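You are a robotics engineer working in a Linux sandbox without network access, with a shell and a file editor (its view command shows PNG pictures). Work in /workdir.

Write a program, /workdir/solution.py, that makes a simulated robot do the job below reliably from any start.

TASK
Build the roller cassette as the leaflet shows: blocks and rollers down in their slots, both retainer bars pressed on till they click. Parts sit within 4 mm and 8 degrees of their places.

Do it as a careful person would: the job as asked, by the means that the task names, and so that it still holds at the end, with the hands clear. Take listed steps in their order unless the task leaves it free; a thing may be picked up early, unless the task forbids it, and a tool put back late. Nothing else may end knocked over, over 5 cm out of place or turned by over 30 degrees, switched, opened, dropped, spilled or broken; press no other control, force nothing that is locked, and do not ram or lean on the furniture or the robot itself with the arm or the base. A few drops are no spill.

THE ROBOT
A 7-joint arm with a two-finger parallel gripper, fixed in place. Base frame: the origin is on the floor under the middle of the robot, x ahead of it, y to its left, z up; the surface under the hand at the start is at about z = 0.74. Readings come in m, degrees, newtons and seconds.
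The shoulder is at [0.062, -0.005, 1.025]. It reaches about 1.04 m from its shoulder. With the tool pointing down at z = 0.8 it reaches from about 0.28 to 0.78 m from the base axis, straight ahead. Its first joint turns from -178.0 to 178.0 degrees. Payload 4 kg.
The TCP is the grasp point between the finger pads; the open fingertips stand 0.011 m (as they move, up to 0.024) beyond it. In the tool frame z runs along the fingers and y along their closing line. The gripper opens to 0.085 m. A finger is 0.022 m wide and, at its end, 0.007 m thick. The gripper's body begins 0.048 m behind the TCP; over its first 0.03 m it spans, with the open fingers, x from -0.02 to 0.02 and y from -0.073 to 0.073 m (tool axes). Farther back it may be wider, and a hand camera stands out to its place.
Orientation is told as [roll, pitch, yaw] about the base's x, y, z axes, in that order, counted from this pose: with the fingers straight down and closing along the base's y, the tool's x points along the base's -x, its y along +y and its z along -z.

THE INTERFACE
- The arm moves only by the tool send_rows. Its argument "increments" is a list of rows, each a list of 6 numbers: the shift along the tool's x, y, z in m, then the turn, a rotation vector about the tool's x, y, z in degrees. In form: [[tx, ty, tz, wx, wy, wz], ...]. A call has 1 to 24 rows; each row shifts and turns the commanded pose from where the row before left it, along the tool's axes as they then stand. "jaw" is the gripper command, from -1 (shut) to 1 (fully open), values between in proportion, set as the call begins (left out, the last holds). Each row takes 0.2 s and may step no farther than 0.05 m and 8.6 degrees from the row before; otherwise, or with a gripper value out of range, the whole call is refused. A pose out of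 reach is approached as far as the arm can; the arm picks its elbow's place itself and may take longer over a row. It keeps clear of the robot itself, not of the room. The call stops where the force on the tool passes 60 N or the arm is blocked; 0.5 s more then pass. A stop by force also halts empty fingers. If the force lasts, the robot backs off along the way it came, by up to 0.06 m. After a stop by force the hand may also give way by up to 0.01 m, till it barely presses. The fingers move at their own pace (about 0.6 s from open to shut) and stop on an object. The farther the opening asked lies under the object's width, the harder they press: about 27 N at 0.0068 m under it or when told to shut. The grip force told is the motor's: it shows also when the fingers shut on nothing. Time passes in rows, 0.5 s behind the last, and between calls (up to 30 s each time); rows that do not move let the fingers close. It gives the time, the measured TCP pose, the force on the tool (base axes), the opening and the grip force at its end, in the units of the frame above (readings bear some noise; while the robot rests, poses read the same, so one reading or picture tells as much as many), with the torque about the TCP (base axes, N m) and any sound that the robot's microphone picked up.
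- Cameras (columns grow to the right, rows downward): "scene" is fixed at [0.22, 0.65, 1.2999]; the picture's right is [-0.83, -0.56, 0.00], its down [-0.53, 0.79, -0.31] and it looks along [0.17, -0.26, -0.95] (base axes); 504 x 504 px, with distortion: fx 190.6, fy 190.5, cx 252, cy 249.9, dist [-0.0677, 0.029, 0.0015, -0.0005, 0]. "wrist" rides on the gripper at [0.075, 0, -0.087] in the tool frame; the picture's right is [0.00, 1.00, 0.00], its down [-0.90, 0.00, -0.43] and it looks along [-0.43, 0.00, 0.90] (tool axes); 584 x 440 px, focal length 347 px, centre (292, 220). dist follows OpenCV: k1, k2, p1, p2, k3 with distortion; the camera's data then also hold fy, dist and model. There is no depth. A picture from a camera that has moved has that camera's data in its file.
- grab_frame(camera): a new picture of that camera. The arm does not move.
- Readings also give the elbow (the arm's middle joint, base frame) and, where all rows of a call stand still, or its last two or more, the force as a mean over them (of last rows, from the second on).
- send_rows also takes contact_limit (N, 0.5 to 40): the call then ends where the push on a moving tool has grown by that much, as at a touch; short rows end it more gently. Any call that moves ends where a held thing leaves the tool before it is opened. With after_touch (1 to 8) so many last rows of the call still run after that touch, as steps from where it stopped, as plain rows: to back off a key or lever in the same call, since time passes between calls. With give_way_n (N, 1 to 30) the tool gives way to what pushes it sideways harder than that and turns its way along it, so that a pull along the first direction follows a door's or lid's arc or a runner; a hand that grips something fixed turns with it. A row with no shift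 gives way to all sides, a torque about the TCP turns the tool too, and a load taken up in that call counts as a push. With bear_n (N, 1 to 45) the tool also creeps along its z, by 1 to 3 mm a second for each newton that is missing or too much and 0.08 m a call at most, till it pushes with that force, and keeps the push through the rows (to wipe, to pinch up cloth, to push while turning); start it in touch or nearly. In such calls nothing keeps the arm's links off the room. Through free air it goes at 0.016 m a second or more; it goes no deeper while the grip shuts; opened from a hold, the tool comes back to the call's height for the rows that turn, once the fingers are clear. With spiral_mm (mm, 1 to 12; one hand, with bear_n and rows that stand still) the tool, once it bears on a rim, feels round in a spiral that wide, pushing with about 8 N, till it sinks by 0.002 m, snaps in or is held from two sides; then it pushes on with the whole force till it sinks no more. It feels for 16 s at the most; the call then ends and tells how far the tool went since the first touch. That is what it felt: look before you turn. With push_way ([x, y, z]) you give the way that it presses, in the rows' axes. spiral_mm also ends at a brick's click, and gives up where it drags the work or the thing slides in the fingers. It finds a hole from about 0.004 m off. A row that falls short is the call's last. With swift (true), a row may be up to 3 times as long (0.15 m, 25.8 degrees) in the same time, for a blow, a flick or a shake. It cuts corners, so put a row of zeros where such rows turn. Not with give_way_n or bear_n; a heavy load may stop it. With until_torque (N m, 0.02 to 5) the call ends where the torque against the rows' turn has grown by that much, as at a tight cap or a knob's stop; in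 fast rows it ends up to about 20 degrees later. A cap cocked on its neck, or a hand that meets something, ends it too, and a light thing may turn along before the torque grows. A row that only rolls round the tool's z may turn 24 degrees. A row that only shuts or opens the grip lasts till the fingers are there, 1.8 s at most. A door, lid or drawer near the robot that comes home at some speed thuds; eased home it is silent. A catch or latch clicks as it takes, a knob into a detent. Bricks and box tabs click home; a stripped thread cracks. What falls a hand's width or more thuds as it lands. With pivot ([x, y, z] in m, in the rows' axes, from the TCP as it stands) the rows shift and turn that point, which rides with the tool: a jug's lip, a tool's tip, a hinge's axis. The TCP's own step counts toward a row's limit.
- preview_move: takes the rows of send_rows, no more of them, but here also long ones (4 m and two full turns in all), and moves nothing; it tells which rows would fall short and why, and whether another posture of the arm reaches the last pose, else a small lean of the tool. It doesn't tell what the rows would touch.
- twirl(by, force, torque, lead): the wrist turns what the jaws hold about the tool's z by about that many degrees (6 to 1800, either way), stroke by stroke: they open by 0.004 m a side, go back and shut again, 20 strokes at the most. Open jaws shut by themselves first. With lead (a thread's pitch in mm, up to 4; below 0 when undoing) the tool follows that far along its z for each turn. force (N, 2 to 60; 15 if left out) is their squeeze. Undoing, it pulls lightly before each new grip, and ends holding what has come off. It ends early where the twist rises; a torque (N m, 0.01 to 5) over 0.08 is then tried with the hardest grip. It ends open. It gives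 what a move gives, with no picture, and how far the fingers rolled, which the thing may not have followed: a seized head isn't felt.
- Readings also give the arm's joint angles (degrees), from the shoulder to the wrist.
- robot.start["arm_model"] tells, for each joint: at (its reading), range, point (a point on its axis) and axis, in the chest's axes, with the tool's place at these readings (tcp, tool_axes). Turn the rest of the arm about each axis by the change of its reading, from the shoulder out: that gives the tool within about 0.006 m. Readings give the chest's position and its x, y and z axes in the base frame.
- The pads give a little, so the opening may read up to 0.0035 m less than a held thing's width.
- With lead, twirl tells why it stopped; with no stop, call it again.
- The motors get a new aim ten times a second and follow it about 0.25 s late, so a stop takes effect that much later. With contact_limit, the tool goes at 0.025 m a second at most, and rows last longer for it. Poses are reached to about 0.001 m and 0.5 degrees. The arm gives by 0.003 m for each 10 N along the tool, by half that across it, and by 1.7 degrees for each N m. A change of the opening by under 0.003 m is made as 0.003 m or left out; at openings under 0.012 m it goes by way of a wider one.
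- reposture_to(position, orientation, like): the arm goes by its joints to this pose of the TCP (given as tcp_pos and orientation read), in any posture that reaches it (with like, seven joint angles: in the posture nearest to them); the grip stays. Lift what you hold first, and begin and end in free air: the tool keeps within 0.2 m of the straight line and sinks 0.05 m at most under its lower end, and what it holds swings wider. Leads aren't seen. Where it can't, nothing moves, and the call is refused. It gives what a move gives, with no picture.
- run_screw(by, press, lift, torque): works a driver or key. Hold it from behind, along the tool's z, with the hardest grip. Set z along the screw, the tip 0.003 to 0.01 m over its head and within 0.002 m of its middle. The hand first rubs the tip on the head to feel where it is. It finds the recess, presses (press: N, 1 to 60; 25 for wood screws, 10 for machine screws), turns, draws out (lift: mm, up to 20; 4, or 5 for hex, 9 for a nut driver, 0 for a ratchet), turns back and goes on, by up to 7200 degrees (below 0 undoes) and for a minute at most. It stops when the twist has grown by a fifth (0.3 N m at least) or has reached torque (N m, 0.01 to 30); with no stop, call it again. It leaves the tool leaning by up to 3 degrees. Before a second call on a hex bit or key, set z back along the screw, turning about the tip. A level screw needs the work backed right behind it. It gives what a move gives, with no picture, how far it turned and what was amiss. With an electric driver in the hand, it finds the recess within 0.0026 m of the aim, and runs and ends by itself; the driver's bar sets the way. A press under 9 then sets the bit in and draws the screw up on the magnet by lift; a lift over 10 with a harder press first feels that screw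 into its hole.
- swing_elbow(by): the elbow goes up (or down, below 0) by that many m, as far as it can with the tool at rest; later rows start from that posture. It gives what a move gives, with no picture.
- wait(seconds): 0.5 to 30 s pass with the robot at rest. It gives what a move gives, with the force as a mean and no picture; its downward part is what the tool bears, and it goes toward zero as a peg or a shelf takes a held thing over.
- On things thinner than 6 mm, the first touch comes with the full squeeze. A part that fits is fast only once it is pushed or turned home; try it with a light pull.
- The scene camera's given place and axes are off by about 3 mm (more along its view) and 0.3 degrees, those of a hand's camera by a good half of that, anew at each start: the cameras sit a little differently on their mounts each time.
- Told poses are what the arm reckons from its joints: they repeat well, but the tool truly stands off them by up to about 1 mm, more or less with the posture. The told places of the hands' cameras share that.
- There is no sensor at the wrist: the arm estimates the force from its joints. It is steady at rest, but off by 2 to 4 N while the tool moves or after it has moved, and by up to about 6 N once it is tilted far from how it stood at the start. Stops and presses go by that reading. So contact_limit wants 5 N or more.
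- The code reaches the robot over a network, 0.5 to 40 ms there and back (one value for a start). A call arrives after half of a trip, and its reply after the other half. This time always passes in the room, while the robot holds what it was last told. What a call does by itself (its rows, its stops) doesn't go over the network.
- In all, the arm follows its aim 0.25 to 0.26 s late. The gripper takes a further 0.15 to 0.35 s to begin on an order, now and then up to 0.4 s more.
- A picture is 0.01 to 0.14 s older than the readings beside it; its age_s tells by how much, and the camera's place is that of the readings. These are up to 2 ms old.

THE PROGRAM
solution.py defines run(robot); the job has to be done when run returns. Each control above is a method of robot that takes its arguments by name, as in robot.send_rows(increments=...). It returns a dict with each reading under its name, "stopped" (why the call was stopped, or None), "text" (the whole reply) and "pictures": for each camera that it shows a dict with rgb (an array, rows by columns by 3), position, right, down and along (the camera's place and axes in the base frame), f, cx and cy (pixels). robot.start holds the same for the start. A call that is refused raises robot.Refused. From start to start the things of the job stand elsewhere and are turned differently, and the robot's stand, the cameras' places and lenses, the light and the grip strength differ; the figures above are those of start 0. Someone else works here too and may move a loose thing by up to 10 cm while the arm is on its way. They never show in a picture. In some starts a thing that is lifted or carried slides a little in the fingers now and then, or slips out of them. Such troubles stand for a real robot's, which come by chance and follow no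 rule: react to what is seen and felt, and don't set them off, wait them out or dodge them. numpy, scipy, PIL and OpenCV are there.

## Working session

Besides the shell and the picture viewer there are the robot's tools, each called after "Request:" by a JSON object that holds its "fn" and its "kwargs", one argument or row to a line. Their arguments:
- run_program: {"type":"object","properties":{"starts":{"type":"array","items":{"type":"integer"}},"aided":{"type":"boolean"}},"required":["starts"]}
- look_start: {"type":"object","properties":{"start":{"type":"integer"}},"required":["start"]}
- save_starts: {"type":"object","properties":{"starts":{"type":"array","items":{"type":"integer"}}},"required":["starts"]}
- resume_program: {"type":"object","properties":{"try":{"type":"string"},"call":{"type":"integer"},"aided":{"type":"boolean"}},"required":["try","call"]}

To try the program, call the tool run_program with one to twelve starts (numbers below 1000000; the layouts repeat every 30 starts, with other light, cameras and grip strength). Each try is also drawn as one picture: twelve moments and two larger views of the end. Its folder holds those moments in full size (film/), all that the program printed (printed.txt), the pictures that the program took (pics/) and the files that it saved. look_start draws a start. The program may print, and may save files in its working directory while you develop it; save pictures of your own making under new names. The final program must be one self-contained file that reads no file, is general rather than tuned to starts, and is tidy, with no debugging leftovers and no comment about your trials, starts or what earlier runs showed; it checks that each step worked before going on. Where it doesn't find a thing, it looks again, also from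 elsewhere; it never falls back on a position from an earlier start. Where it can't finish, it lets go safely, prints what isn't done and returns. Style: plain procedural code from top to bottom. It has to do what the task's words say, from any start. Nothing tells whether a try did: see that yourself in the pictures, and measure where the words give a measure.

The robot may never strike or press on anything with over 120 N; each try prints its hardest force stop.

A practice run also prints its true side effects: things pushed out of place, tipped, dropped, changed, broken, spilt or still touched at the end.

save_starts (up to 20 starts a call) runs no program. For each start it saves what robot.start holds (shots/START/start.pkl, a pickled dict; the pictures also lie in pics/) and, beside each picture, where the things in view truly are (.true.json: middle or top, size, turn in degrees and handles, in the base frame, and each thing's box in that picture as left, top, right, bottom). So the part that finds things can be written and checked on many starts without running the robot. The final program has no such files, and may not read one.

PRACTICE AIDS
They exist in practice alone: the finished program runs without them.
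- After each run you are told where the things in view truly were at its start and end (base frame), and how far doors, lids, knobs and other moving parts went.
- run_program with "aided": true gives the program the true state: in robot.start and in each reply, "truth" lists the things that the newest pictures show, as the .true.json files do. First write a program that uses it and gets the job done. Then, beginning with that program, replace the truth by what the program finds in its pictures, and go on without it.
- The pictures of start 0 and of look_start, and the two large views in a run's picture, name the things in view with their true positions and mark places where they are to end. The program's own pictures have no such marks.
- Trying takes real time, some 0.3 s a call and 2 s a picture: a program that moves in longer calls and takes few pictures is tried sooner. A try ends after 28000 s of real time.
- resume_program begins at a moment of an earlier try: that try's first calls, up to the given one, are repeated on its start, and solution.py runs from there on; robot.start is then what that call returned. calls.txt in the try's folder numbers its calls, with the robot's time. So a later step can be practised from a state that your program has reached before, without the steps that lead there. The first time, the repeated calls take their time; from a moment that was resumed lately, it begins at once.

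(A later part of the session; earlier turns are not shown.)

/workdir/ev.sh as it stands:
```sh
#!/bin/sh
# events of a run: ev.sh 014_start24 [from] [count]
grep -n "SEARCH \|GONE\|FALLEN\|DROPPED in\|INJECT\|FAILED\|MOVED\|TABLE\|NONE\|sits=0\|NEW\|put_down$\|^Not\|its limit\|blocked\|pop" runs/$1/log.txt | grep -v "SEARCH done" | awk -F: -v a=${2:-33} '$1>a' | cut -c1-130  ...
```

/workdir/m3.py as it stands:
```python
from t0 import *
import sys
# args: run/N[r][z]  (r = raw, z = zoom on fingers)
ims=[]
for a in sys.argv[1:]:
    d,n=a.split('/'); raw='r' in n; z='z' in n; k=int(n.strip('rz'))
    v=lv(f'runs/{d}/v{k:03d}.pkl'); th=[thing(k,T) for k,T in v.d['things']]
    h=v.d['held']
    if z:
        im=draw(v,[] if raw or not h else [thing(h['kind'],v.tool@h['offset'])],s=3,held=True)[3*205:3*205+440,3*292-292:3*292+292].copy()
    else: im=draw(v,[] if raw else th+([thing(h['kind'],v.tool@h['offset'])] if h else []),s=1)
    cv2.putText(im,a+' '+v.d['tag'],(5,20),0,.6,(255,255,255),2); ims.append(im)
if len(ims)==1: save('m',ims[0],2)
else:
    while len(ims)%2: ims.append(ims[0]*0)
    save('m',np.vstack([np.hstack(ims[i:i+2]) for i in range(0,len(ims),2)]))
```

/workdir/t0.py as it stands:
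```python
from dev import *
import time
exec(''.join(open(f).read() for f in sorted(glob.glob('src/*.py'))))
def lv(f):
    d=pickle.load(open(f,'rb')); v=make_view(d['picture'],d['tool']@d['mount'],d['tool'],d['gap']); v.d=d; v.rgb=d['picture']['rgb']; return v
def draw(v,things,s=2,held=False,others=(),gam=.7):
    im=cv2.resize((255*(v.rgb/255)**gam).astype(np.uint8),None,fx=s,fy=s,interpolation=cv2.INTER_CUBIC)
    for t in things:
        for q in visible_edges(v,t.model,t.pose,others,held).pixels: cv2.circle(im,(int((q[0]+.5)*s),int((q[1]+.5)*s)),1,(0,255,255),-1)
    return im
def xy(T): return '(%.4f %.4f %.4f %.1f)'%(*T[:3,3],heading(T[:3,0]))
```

Request:
{"fn": "run_program", "kwargs": {
  "starts": [24,25,26,28,29,5],
  "aided": true
}}

```text
start 24: the program ran to its end; ended at 616 s after 308 calls; force stops 0; side effects: none; picture: runs/015_start24/film.png
truly, at the start (base frame, m): cassette frame middle [0.443, 0.349, 0.787], turned -39.0 degrees; low bearing block middle [0.602, 0.081, 0.747], turned 104.0 degrees; low bearing block middle [0.57, 0.382, 0.747], turned -39.0 degrees; low bearing block middle [0.323, 0.243, 0.747], turned -80.0 degrees; low bearing block middle [0.788, 0.036, 0.747], turned -7.0 degrees; tall bearing block middle [0.397, 0.252, 0.753], turned 84.0 degrees; tall bearing block middle [0.559, 0.431, 0.753], turned -45.0 degrees; tall bearing block middle [0.402, 0.151, 0.753], turned -95.0 degrees; tall bearing block middle [0.709, 0.039, 0.753], turned 88.0 degrees; metal roller middle [0.167, 0.512, 0.77], turned -59.0 degrees; rubber roller middle [0.21, 0.537, 0.77], turned -59.0 degrees; metal roller middle [0.253, 0.562, 0.77], turned -59.0 degrees; rubber roller middle [0.296, 0.588,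 0.77], turned -59.0 degrees; adhesive roll middle [0.348, 0.618, 0.77], turned -59.0 degrees; retainer bar middle [0.703, 0.245, 0.749], turned 149.0 degrees; retainer bar middle [0.557, 0.164, 0.749], turned 31.0 degrees
truly, at the end (base frame, m): cassette frame middle [0.443, 0.349, 0.787], turned -39.0 degrees; low bearing block middle [0.496, 0.279, 0.761], turned 143.0 degrees; low bearing block middle [0.364, 0.387, 0.761], turned -39.0 degrees; low bearing block middle [0.523, 0.312, 0.761], turned -39.0 degrees; low bearing block middle [0.391, 0.419, 0.761], turned -39.0 degrees; tall bearing block middle [0.397, 0.252, 0.753], turned 84.0 degrees; tall bearing block middle [0.559, 0.431, 0.753], turned -45.0 degrees; tall bearing block middle [0.709, 0.039, 0.753], turned 88.0 degrees; metal roller middle [0.421, 0.35, 0.766], turned 147.0 degrees; rubber roller middle [0.21, 0.537, 0.77], turned -59.0 degrees; metal roller middle [0.457, 0.366, 0.764], turned -39.0 degrees; rubber roller middle [0.296, 0.588, 0.77], turned -59.0 degrees; adhesive roll middle [0.348, 0.618, 0.77], turned -59.0 degrees; retainer bar middle [0.703, 0.245, 0.749], turned 149.0 degrees; retainer bar middle [0.557, 0.164, 0.749], turned 31.0 degrees; roller cradle middle [0.261, 0.567, 0.756], turned -59.0 degrees
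Not finished: no metal roller can be gripped. Still to be fitted: metal roller, tall block, tall block, tall block, tall block, rubber roller, rubber roller, adhesive roll, retainer bar, retainer bar.

start 25: the program ran to its end; ended at 1255 s after 517 calls; force stops 0; side effects: none; picture: runs/015_start25/film.png
truly, at the start (base frame, m): cassette frame middle [0.45, 0.448, 0.787], turned 138.0 degrees; low bearing block middle [0.615, 0.224, 0.747], turned 178.0 degrees; low bearing block middle [0.697, 0.209, 0.747], turned -170.0 degrees; low bearing block middle [0.56, 0.287, 0.747], turned -144.0 degrees; low bearing block middle [0.481, 0.202, 0.747], turned -31.0 degrees; tall bearing block middle [0.256, 0.461, 0.753], turned -161.0 degrees; tall bearing block middle [0.432, 0.259, 0.753], turned 180.0 degrees; tall bearing block middle [0.357, 0.345, 0.753], turned -155.0 degrees; tall bearing block middle [0.61, 0.142, 0.753], turned 170.0 degrees; metal roller middle [0.139, 0.547, 0.77], turned -34.0 degrees; rubber roller middle [0.167, 0.589, 0.77], turned -34.0 degrees; metal roller middle [0.195, 0.63, 0.77], turned -34.0 degrees; rubber roller middle [0.223, 0.671, 0.77], turned -34.0 degrees; adhesive roll middle [0.256, 0.721, 0.77], turned -34.0 degrees; retainer bar middle [0.777, 0.327, 0.749], turned 41.0 degrees; retainer bar middle [0.421, 0.175, 0.749], turned -125.0 degrees
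truly, at the end (base frame, m): cassette frame middle [0.45, 0.448, 0.787], turned 138.0 degrees; low bearing block middle [0.402, 0.522, 0.761], turned 138.0 degrees; low bearing block middle [0.373, 0.49, 0.761], turned 137.0 degrees; low bearing block middle [0.498, 0.375, 0.761], turned -42.0 degrees; tall bearing block middle [0.256, 0.461, 0.753], turned -161.0 degrees; tall bearing block middle [0.502, 0.377, 0.833], turned 137.0 degrees; tall bearing block middle [0.527, 0.406, 0.782], turned 138.0 degrees; tall bearing block middle [0.61, 0.142, 0.753], turned 170.0 degrees; metal roller middle [0.435, 0.433, 0.764], turned -42.0 degrees; rubber roller middle [0.167, 0.589, 0.77], turned -34.0 degrees; metal roller middle [0.465, 0.464, 0.764], turned -42.0 degrees; rubber roller middle [0.223, 0.671, 0.77], turned -34.0 degrees; adhesive roll middle [0.257, 0.721, 0.77], turned -34.0 degrees; retainer bar middle [0.777, 0.327, 0.749], turned 41.0 degrees; retainer bar middle [0.421, 0.175, 0.749], turned -125.0 degrees; leaflet middle [0.583, 0.686, 0.873], turned -48.0 degrees
Not finished: a tall block could not be brought into its seat. Still to be fitted: tall block, tall block, tall block, rubber roller, rubber roller, adhesive roll, retainer bar, retainer bar.

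start 26: the program ran to its end; ended at 1452 s after 716 calls; force stops 0; side effects: none; picture: runs/015_start26/film.png
truly, at the start (base frame, m): cassette frame middle [0.252, 0.423, 0.787], turned -15.0 degrees; low bearing block middle [0.39, 0.2, 0.747], turned 56.0 degrees; low bearing block middle [0.483, 0.277, 0.747], turned -160.0 degrees; low bearing block middle [0.479, 0.121, 0.747], turned 49.0 degrees; low bearing block middle [0.706, 0.335, 0.747], turned -39.0 degrees; tall bearing block middle [0.61, 0.131, 0.753], turned -169.0 degrees; tall bearing block middle [0.325, 0.186, 0.753], turned 79.0 degrees; tall bearing block middle [0.338, 0.273, 0.753], turned -94.0 degrees; tall bearing block middle [0.546, 0.375, 0.753], turned 139.0 degrees; metal roller middle [0.032, 0.551, 0.77], turned -32.0 degrees; rubber roller middle [0.059, 0.593, 0.77], turned -32.0 degrees; metal roller middle [0.086, 0.635, 0.77], turned -32.0 degrees; rubber roller middle [0.112, 0.677, 0.77], turned -32.0 degrees; adhesive roll middle [0.144, 0.728, 0.77], turned -32.0 degrees; retainer bar middle [0.52, 0.205, 0.749], turned 150.0 degrees; retainer bar middle [0.386, 0.517, 0.749], turned -170.0 degrees
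truly, at the end (base frame, m): cassette frame middle [0.252, 0.423, 0.787], turned -15.0 degrees; low bearing block middle [0.34, 0.421, 0.761], turned 165.0 degrees; low bearing block middle [0.329, 0.381, 0.761], turned 165.0 degrees; tall bearing block middle [0.164, 0.424, 0.782], turned 165.0 degrees; tall bearing block middle [0.329, 0.381, 0.782], turned 165.0 degrees; tall bearing block middle [0.339, 0.422, 0.782], turned -15.0 degrees; tall bearing block middle [0.175, 0.465, 0.782], turned 165.0 degrees; metal roller middle [0.258, 0.443, 0.764], turned -15.0 degrees; rubber roller middle [0.258, 0.444, 0.789], turned -15.0 degrees; metal roller middle [0.247, 0.402, 0.764], turned -15.0 degrees; rubber roller middle [0.247, 0.402, 0.789], turned -15.0 degrees; adhesive roll middle [0.252, 0.423, 0.815], turned -15.0 degrees; retainer bar middle [0.238, 0.43, 0.845], turned 163.0 degrees; retainer bar middle [0.334, 0.401, 0.835], turned 165.0 degrees; leaflet middle [0.534, 0.687, 0.873], turned -36.0 degrees
Not finished: a retainer bar was not found. Still to be fitted: retainer bar.

start 28: the program ran to its end; ended at 1152 s after 596 calls; force stops 0; side effects: none; picture: runs/015_start28/film.png
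truly, at the start (base frame, m): cassette frame middle [0.401, 0.474, 0.787], turned -51.0 degrees; low bearing block middle [0.471, 0.565, 0.747], turned 104.0 degrees; low bearing block middle [0.236, 0.401, 0.747], turned -89.0 degrees; low bearing block middle [0.751, 0.237, 0.747], turned -173.0 degrees; low bearing block middle [0.485, 0.075, 0.747], turned -56.0 degrees; tall bearing block middle [0.342, 0.269, 0.753], turned -131.0 degrees; tall bearing block middle [0.572, 0.317, 0.753], turned -8.0 degrees; tall bearing block middle [0.6, 0.256, 0.753], turned -87.0 degrees; tall bearing block middle [0.591, 0.123, 0.753], turned 37.0 degrees; metal roller middle [0.117, 0.554, 0.77], turned -48.0 degrees; rubber roller middle [0.154, 0.588, 0.77], turned -48.0 degrees; metal roller middle [0.191, 0.622, 0.77], turned -48.0 degrees; rubber roller middle [0.228, 0.655, 0.77], turned -48.0 degrees; adhesive roll middle [0.272, 0.696, 0.77], turned -48.0 degrees; retainer bar middle [0.58, 0.383, 0.749], turned -144.0 degrees; retainer bar middle [0.423, 0.191, 0.749], turned -52.0 degrees
truly, at the end (base frame, m): cassette frame middle [0.401, 0.474, 0.787], turned -51.0 degrees; low bearing block middle [0.332, 0.526, 0.761], turned -51.0 degrees; low bearing block middle [0.365, 0.553, 0.761], turned -51.0 degrees; tall bearing block middle [0.471, 0.42, 0.782], turned -51.0 degrees; tall bearing block middle [0.438, 0.395, 0.782], turned 129.0 degrees; tall bearing block middle [0.364, 0.553, 0.782], turned -51.0 degrees; tall bearing block middle [0.332, 0.527, 0.782], turned 129.0 degrees; metal roller middle [0.386, 0.459, 0.764], turned -51.0 degrees; rubber roller middle [0.418, 0.487, 0.789], turned -51.0 degrees; metal roller middle [0.418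, 0.487, 0.764], turned -51.0 degrees; rubber roller middle [0.291, 0.509, 0.762], turned -90.0 degrees; adhesive roll middle [0.272, 0.696, 0.77], turned -48.0 degrees; retainer bar middle [0.58, 0.383, 0.749], turned -144.0 degrees; retainer bar middle [0.423, 0.191, 0.749], turned -52.0 degrees; roller cradle middle [0.198, 0.628, 0.756], turned -48.0 degrees; leaflet middle [0.642, 0.617, 0.873], turned -51.0 degrees
Not finished: no rubber roller can be gripped. Still to be fitted: rubber roller, adhesive roll, retainer bar, retainer bar.

start 29: the program ran to its end; ended at 1096 s after 676 calls; force stops 0; side effects: none; picture: runs/015_start29/film.png
truly, at the start (base frame, m): cassette frame middle [0.351, 0.339, 0.787], turned -141.0 degrees; low bearing block middle [0.741, 0.245, 0.747], turned 176.0 degrees; low bearing block middle [0.434, 0.269, 0.747], turned -66.0 degrees; low bearing block middle [0.41, 0.156, 0.747], turned 127.0 degrees; low bearing block middle [0.629, 0.231, 0.747], turned -95.0 degrees; tall bearing block middle [0.469, 0.241, 0.753], turned 150.0 degrees; tall bearing block middle [0.569, 0.25, 0.753], turned -163.0 degrees; tall bearing block middle [0.527, 0.45, 0.753], turned -60.0 degrees; tall bearing block middle [0.563, 0.034, 0.753], turned 2.0 degrees; metal roller middle [0.135, 0.531, 0.77], turned -57.0 degrees; rubber roller middle [0.177, 0.559, 0.77], turned -57.0 degrees; metal roller middle [0.219, 0.586, 0.77], turned -57.0 degrees; rubber roller middle [0.261, 0.614, 0.77], turned -57.0 degrees; adhesive roll middle [0.311, 0.647, 0.77], turned -57.0 degrees; retainer bar middle [0.542, 0.158, 0.749], turned -25.0 degrees; retainer bar middle [0.659, 0.302, 0.749], turned 8.0 degrees
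truly, at the end (base frame, m): cassette frame middle [0.351, 0.339, 0.787], turned -141.0 degrees; low bearing block middle [0.404, 0.409, 0.761], turned -140.0 degrees; low bearing block middle [0.43, 0.377, 0.761], turned -141.0 degrees; tall bearing block middle [0.404, 0.41, 0.782], turned 39.0 degrees; tall bearing block middle [0.431, 0.376, 0.782], turned 39.0 degrees; metal roller middle [0.339, 0.356, 0.764], turned -141.0 degrees; rubber roller middle [0.365, 0.322, 0.789], turned -141.0 degrees; metal roller middle [0.364, 0.323, 0.764], turned -141.0 degrees; rubber roller middle [0.337, 0.356, 0.789], turned -141.0 degrees; adhesive roll middle [0.351, 0.339, 0.815], turned -141.0 degrees; retainer bar middle [0.285, 0.285, 0.835], turned 39.0 degrees; retainer bar middle [0.417, 0.393, 0.835], turned 39.0 degrees; roller cradle middle [0.227, 0.591, 0.756], turned -57.0 degrees; leaflet middle [0.732, 0.516, 0.873], turned -38.0 degrees
The cassette is built.

start 5: the program ran to its end; ended at 1216 s after 434 calls; force stops 0; side effects: none; picture: runs/015_start5/film.png
truly, at the start (base frame, m): cassette frame middle [0.376, 0.543, 0.787], turned 44.0 degrees; low bearing block middle [0.619, 0.322, 0.747], turned 146.0 degrees; low bearing block middle [0.528, 0.621, 0.747], turned -136.0 degrees; low bearing block middle [0.688, 0.209, 0.747], turned 52.0 degrees; low bearing block middle [0.385, 0.37, 0.747], turned -39.0 degrees; tall bearing block middle [0.421, 0.447, 0.753], turned -174.0 degrees; tall bearing block middle [0.26, 0.445, 0.753], turned -78.0 degrees; tall bearing block middle [0.538, 0.392, 0.753], turned -55.0 degrees; tall bearing block middle [0.484, 0.343, 0.753], turned 100.0 degrees; metal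 roller middle [0.066, 0.682, 0.77], turned -66.0 degrees; rubber roller middle [0.112, 0.702, 0.77], turned -66.0 degrees; metal roller middle [0.157, 0.723, 0.77], turned -66.0 degrees; rubber roller middle [0.203, 0.743, 0.77], turned -66.0 degrees; adhesive roll middle [0.258, 0.767, 0.77], turned -66.0 degrees; retainer bar middle [0.678, 0.369, 0.749], turned -146.0 degrees; retainer bar middle [0.561, 0.25, 0.749], turned 22.0 degrees
truly, at the end (base frame, m): cassette frame middle [0.376, 0.543, 0.787], turned 44.0 degrees; low bearing block middle [0.423, 0.617, 0.761], turned -136.0 degrees; low bearing block middle [0.453, 0.587, 0.761], turned -136.0 degrees; low bearing block middle [0.301, 0.499, 0.761], turned -136.0 degrees; low bearing block middle [0.329, 0.469, 0.761], turned 44.0 degrees; tall bearing block middle [0.422, 0.447, 0.753], turned -176.0 degrees; tall bearing block middle [0.264, 0.429, 0.753], turned -27.0 degrees; tall bearing block middle [0.538, 0.392, 0.753], turned -55.0 degrees; tall bearing block middle [0.484, 0.343, 0.753], turned 100.0 degrees; metal roller middle [0.066, 0.682, 0.77], turned -66.0 degrees; rubber roller middle [0.112, 0.702, 0.77], turned -66.0 degrees; metal roller middle [0.149, 0.531, 0.752], turned -104.0 degrees; rubber roller middle [0.203, 0.743, 0.77], turned -66.0 degrees; adhesive roll middle [0.258, 0.767, 0.77], turned -66.0 degrees; retainer bar middle [0.678, 0.369, 0.749], turned -146.0 degrees; retainer bar middle [0.561, 0.25, 0.749], turned 22.0 degrees
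Not finished: a metal roller was not found. Still to be fitted: metal roller, metal roller, tall block, tall block, tall block, tall block, rubber roller, rubber roller, adhesive roll, retainer bar, retainer bar.
```

```bash
cd /workdir; for s in 24 25 26 28 5; do echo == $s; ./ev.sh 015_start$s 33 200 | grep -v "NEW\|GONE" | tail -14; done
```

```text
== 24
62: SEARCH low block 4 3
66:    FALLEN low block (0.6194 0.3262 0.7471 y-16.6) [0.6256 0.3227 0.7474] up0.0 q0.37 ev79
125: plan 1.4s TABLE
130: put_down
136: plan 1.3s TABLE
141: put_down
192:    INJECT drop metal roller in travel line_up (0.4218 0.3450 0.8926 y-31.8)
195: SEARCH metal roller 1 0
199:    FALLEN metal roller (0.4202 0.3502 0.7650 y147.0) [0.4202 0.3502 0.7650] up1.0 q0.57 ev217
201: plan 107.9s NONE
202: SEARCH metal roller 1 0
206:    FALLEN metal roller (0.4204 0.3502 0.7644 y147.1) [0.4204 0.3502 0.7644] up1.0 q0.57 ev218
208: plan 121.7s NONE
209:Not finished: no metal roller can be gripped. Still to be fitted: metal roller, tall block, tall block, tall block, tall block
== 25
347: TAKE FAILED
348: SEARCH tall block 3 2
352:    FALLEN tall block (0.4982 0.3749 0.8202 y137.6) [0.5020 0.3783 0.8323] up0.9 q0.54 ev187
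358: TAKE FAILED
359: SEARCH tall block 3 2
363:    FALLEN tall block (0.4982 0.3748 0.8204 y138.0) [0.5020 0.3782 0.8326] up0.9 q0.49 ev171
369: TAKE FAILED
370: SEARCH tall block 3 2
374:    FALLEN tall block (0.4980 0.3748 0.8200 y137.6) [0.5019 0.3782 0.8321] up0.9 q0.52 ev180
380: TAKE FAILED
381: SEARCH tall block 3 2
385:    FALLEN tall block (0.4983 0.3747 0.8200 y137.9) [0.5021 0.3782 0.8321] up0.9 q0.54 ev188
391: TAKE FAILED
392:Not finished: a tall block could not be brought into its seat. Still to be fitted: tall block, tall block, tall block, rubber 
== 26
149:    INJECT drop metal roller in travel line_up (0.2576 0.4440 0.8940 y165.3)
167:    INJECT drop metal roller in move settle (0.2465 0.4025 0.8538 y165.1)
197:    INJECT drop tall block in move take (0.3254 0.1872 0.8088 y-11.3)
200: SEARCH tall block 3 2
204:    FALLEN tall block (0.3252 0.1869 0.7382 y85.5) [0.3252 0.1869 0.7514] up1.0 q0.51 ev121
256:    INJECT drop tall block in move settle (0.1643 0.4228 0.8672 y75.7)
295:    INJECT drop rubber roller in move settle (0.2462 0.4026 0.8144 y165.1)
306:    DROPPED in move take (0.1424 0.7248 0.8316 y147.9) gap31.6 None stopped in row 4: the held thing left the tool; the comman
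308: SEARCH adhesive roll 1 0
312:    FALLEN adhesive roll (0.1439 0.7278 0.7675 y147.7) [0.1439 0.7278 0.7675] up1.0 q0.42 ev163
345:    INJECT drop retainer bar in move settle (0.3357 0.4015 0.8669 y75.3)
363:    INJECT drop retainer bar in travel line_up (0.2382 0.4294 0.9000 y73.1)
366: SEARCH retainer bar 1 0
421:Not finished: a retainer bar was not found. Still to be fitted: retainer bar.
== 28
255:    INJECT drop tall block in travel line_up (0.4371 0.3919 0.8935 y39.1)
260:    sits=0 tall block q0.04 d[-0.5 -0.2 -1.6 0.0 -0.0 -0.0]
261: SEARCH tall block 3 2
265:    FALLEN tall block (0.4319 0.3893 0.8223 y129.4) [0.4403 0.3963 0.8296] up0.6 q0.54 ev192
267: plan 0.9s TABLE
272: put_down
341:    INJECT drop rubber roller in travel line_up (0.2923 0.5315 0.8930 y131.1)
344: SEARCH rubber roller 2 1
348:    FALLEN rubber roller (0.2906 0.5089 0.7608 y90.2) [0.2906 0.5089 0.7608] up1.0 q0.60 ev230
370: plan 42.8s NONE
371: SEARCH rubber roller 1 0
375:    FALLEN rubber roller (0.2906 0.5088 0.7598 y90.1) [0.2906 0.5088 0.7598] up1.0 q0.61 ev226
377: plan 53.8s NONE
378:Not finished: no rubber roller can be gripped. Still to be fitted: rubber roller, adhesive roll, retainer bar, retainer bar.
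== 5
62:    FALLEN low block (0.3919 0.4146 0.7500 y-60.4) [0.3857 0.4111 0.7501] up0.0 q0.62 ev79
83: plan 2.4s TABLE
88: put_down
94: plan 1.0s TABLE
99: put_down
125: plan 1.2s TABLE
131: TAKE FAILED
132: SEARCH low block 1 0
136:    FALLEN low block (0.6797 0.2918 0.7491 y-89.4) [0.6726 0.2917 0.7491] up-0.0 q0.58 ev95
138: plan 1.4s TABLE
143: put_down
174:    INJECT drop metal roller in travel line_up (0.2675 0.5407 0.8947 y75.7)
177: SEARCH metal roller 2 1
239:Not finished: a metal roller was not found. Still to be fitted: metal roller, metal roller, tall block, tall block, tall block
```

```bash
cd /workdir; sed -n 338,358p runs/015_start25/log.txt | cut -c1-160; sed -n 122,134p runs/015_start5/log.txt | cut -c1-160; sed -n 360,372p runs/015_start26/log.txt | cut -c1-160; sed -n 174,184p runs/015_start5/log.txt | cut -c1-160;  sed -n 195,199p runs/015_start24/log.txt | cut -c1-160; sed -n 370,375p runs/015_start28/log.txt | cut -c1-160
```

```text
  look v065 look_round t=1048
  look v066 look_round t=1056
    note_fallen 22.0s
    FALLEN tall block (0.4983 0.3749 0.8204 y137.9) [0.5021 0.3783 0.8326] up0.9 q0.49 ev170
 SEARCH done
 plan 0.1s seat
 take tall block (0.4985 0.3749 0.8207 y137.9) up0.9 r0.577 ax0 p0 r0 tw8
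    lower ok=0 t=1086.5 miss[-23.0 -3.7 10.9 -0.0 -0.1 0.1] F[-1.0 -1.7 0.2] gap30.5  
    TEXT time_s: 1086.5 | tcp_pos: [0.5062, 0.3835, 0.9077] | orientation: [-2.6, -22.9, -131.1] | contact_force: [-1.0, -1.7, 0.2] | torque: [0.22, -0.22, -0.3
 TAKE FAILED
 SEARCH tall block 3 2
  look v067 look_round t=1093
  look v068 look_round t=1102
    note_fallen 19.1s
    FALLEN tall block (0.4982 0.3749 0.8202 y137.6) [0.5020 0.3783 0.8323] up0.9 q0.54 ev187
 SEARCH done
 plan 0.1s seat
 take tall block (0.4983 0.3749 0.8203 y137.9) up0.9 r0.577 ax0 p0 r0 tw8
    lower ok=0 t=1127.6 miss[-20.6 -3.0 10.2 0.3 0.7 0.1] F[0.3 -1.5 0.0] gap31.1  
    TEXT time_s: 1127.6 | tcp_pos: [0.5084, 0.3847, 0.907] | orientation: [-3.0, -22.1, -131.2] | contact_force: [0.3, -1.5, 0.0] | torque: [0.07, -0.08, -0.25]
 TAKE FAILED
  look v022 sits t=333
    frame ok=1 q0.66 d[-0.3 -0.0 0.0 0.0 0.0 0.0]
    sits=1 low block q0.50 d[0.3 0.4 0.2 -0.0 0.0 -0.0]
 plan 1.2s TABLE
 take low block (0.6692 0.2352 0.7518 y-90.2) up0.0 r0.653 ax0 p-35 r0 tw58
  look v023 take t=345
    lower ok=1 t=351.1 miss[-0.2 1.5 0.1 -0.0 -0.0 -0.0] F[0.2 -0.2 -1.1] gap31.2  
    set_jaw ok=1 t=352.2 miss[-0.1 -0.4 0.1 -0.0 -0.0 -0.0] F[0.5 -0.1 -1.9] gap0.0  
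    set_jaw ok=1 t=353.6 miss[-0.1 -0.0 -0.1 -0.0 -0.0 -0.0] F[0.6 -0.1 -1.9] gap30.7  
 TAKE FAILED
 SEARCH low block 1 0
  look v024 look_round t=361
  look v025 look_round t=370
    lower ok=1 t=944.9 miss[0.8 0.0 0.4 -0.4 0.1 0.4] F[0.7 0.5 0.1] gap28.0  
    set_jaw ok=1 t=946.0 miss[-0.0 -0.2 0.1 -0.2 0.0 0.2] F[0.5 0.4 0.3] gap16.0  
 insert retainer bar (0.0850 0.0000 0.0860 y0.0) r0.457
    INJECT drop retainer bar in travel line_up (0.2382 0.4294 0.9000 y73.1)
    DROPPED (injected)
    set_jaw ok=1 t=957.0 miss[-0.0 0.0 0.0 0.1 -0.0 -0.0] F[0.5 0.2 -0.8] gap22.0  
 SEARCH retainer bar 1 0
  look v074 look_round t=964
  look v075 look_round t=972
    note_fallen 15.0s
  look v076 look_round t=991
  look v077 look_round t=999
    note_fallen 13.5s
    INJECT drop metal roller in travel line_up (0.2675 0.5407 0.8947 y75.7)
    DROPPED (injected)
    set_jaw ok=1 t=529.9 miss[0.0 -0.0 0.0 0.0 -0.0 0.0] F[1.3 0.1 -0.2] gap30.1  
 SEARCH metal roller 2 1
  look v033 look_round t=536
  look v034 look_round t=545
    GONE tall block (0.2605 0.4449 0.7384 y101.7)
    note_fallen 19.8s
    NEW tall block (0.2636 0.4285 0.7385 y153.5) up1.0 q0.63
  look v035 look_round t=571
  look v036 look_round t=580
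 SEARCH metal roller 1 0
  look v038 look_round t=536
  look v039 look_round t=544
    note_fallen 26.1s
    FALLEN metal roller (0.4202 0.3502 0.7650 y147.0) [0.4202 0.3502 0.7650] up1.0 q0.57 ev217
 plan 42.8s NONE
 SEARCH rubber roller 1 0
  look v077 look_round t=1112
  look v078 look_round t=1121
    note_fallen 17.2s
    FALLEN rubber roller (0.2906 0.5088 0.7598 y90.1) [0.2906 0.5088 0.7598] up1.0 q0.61 ev226
```

```bash
cd /workdir; python m3.py 015_start24/38r 015_start28/77r 015_start26/74r 015_start26/75r 015_start5/33r 015_start5/23; sed -n 346p runs/015_start25/log.txt | cut -c1-900
```

```text
    TEXT time_s: 1086.5 | tcp_pos: [0.5062, 0.3835, 0.9077] | orientation: [-2.6, -22.9, -131.1] | contact_force: [-1.0, -1.7, 0.2] | torque: [0.22, -0.22, -0.32] | finger_gap: 0.0305 | grip_force: 0.1 | joint angles: [41.2, 70.1, 3.2, 15.2, -2.2, 117.7, 8.2] | elbow: [0.3621, 0.2568, 1.1671] | out of reach, approached as far as the arm can: row 1 (row 1: joint 6 at its end (1 is at the shoulder); short by 0.005 m and 0.0 degrees) | joints allow a turn about the tool's z of: [190.0, -170.0] | chest position: [-0.0, -0.0001, 1.0247] | chest axes: [[1.0, 0.0, 0.0], [0.0, 1.0, 0.0], [0.0, 0.0, 1.0]]
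```

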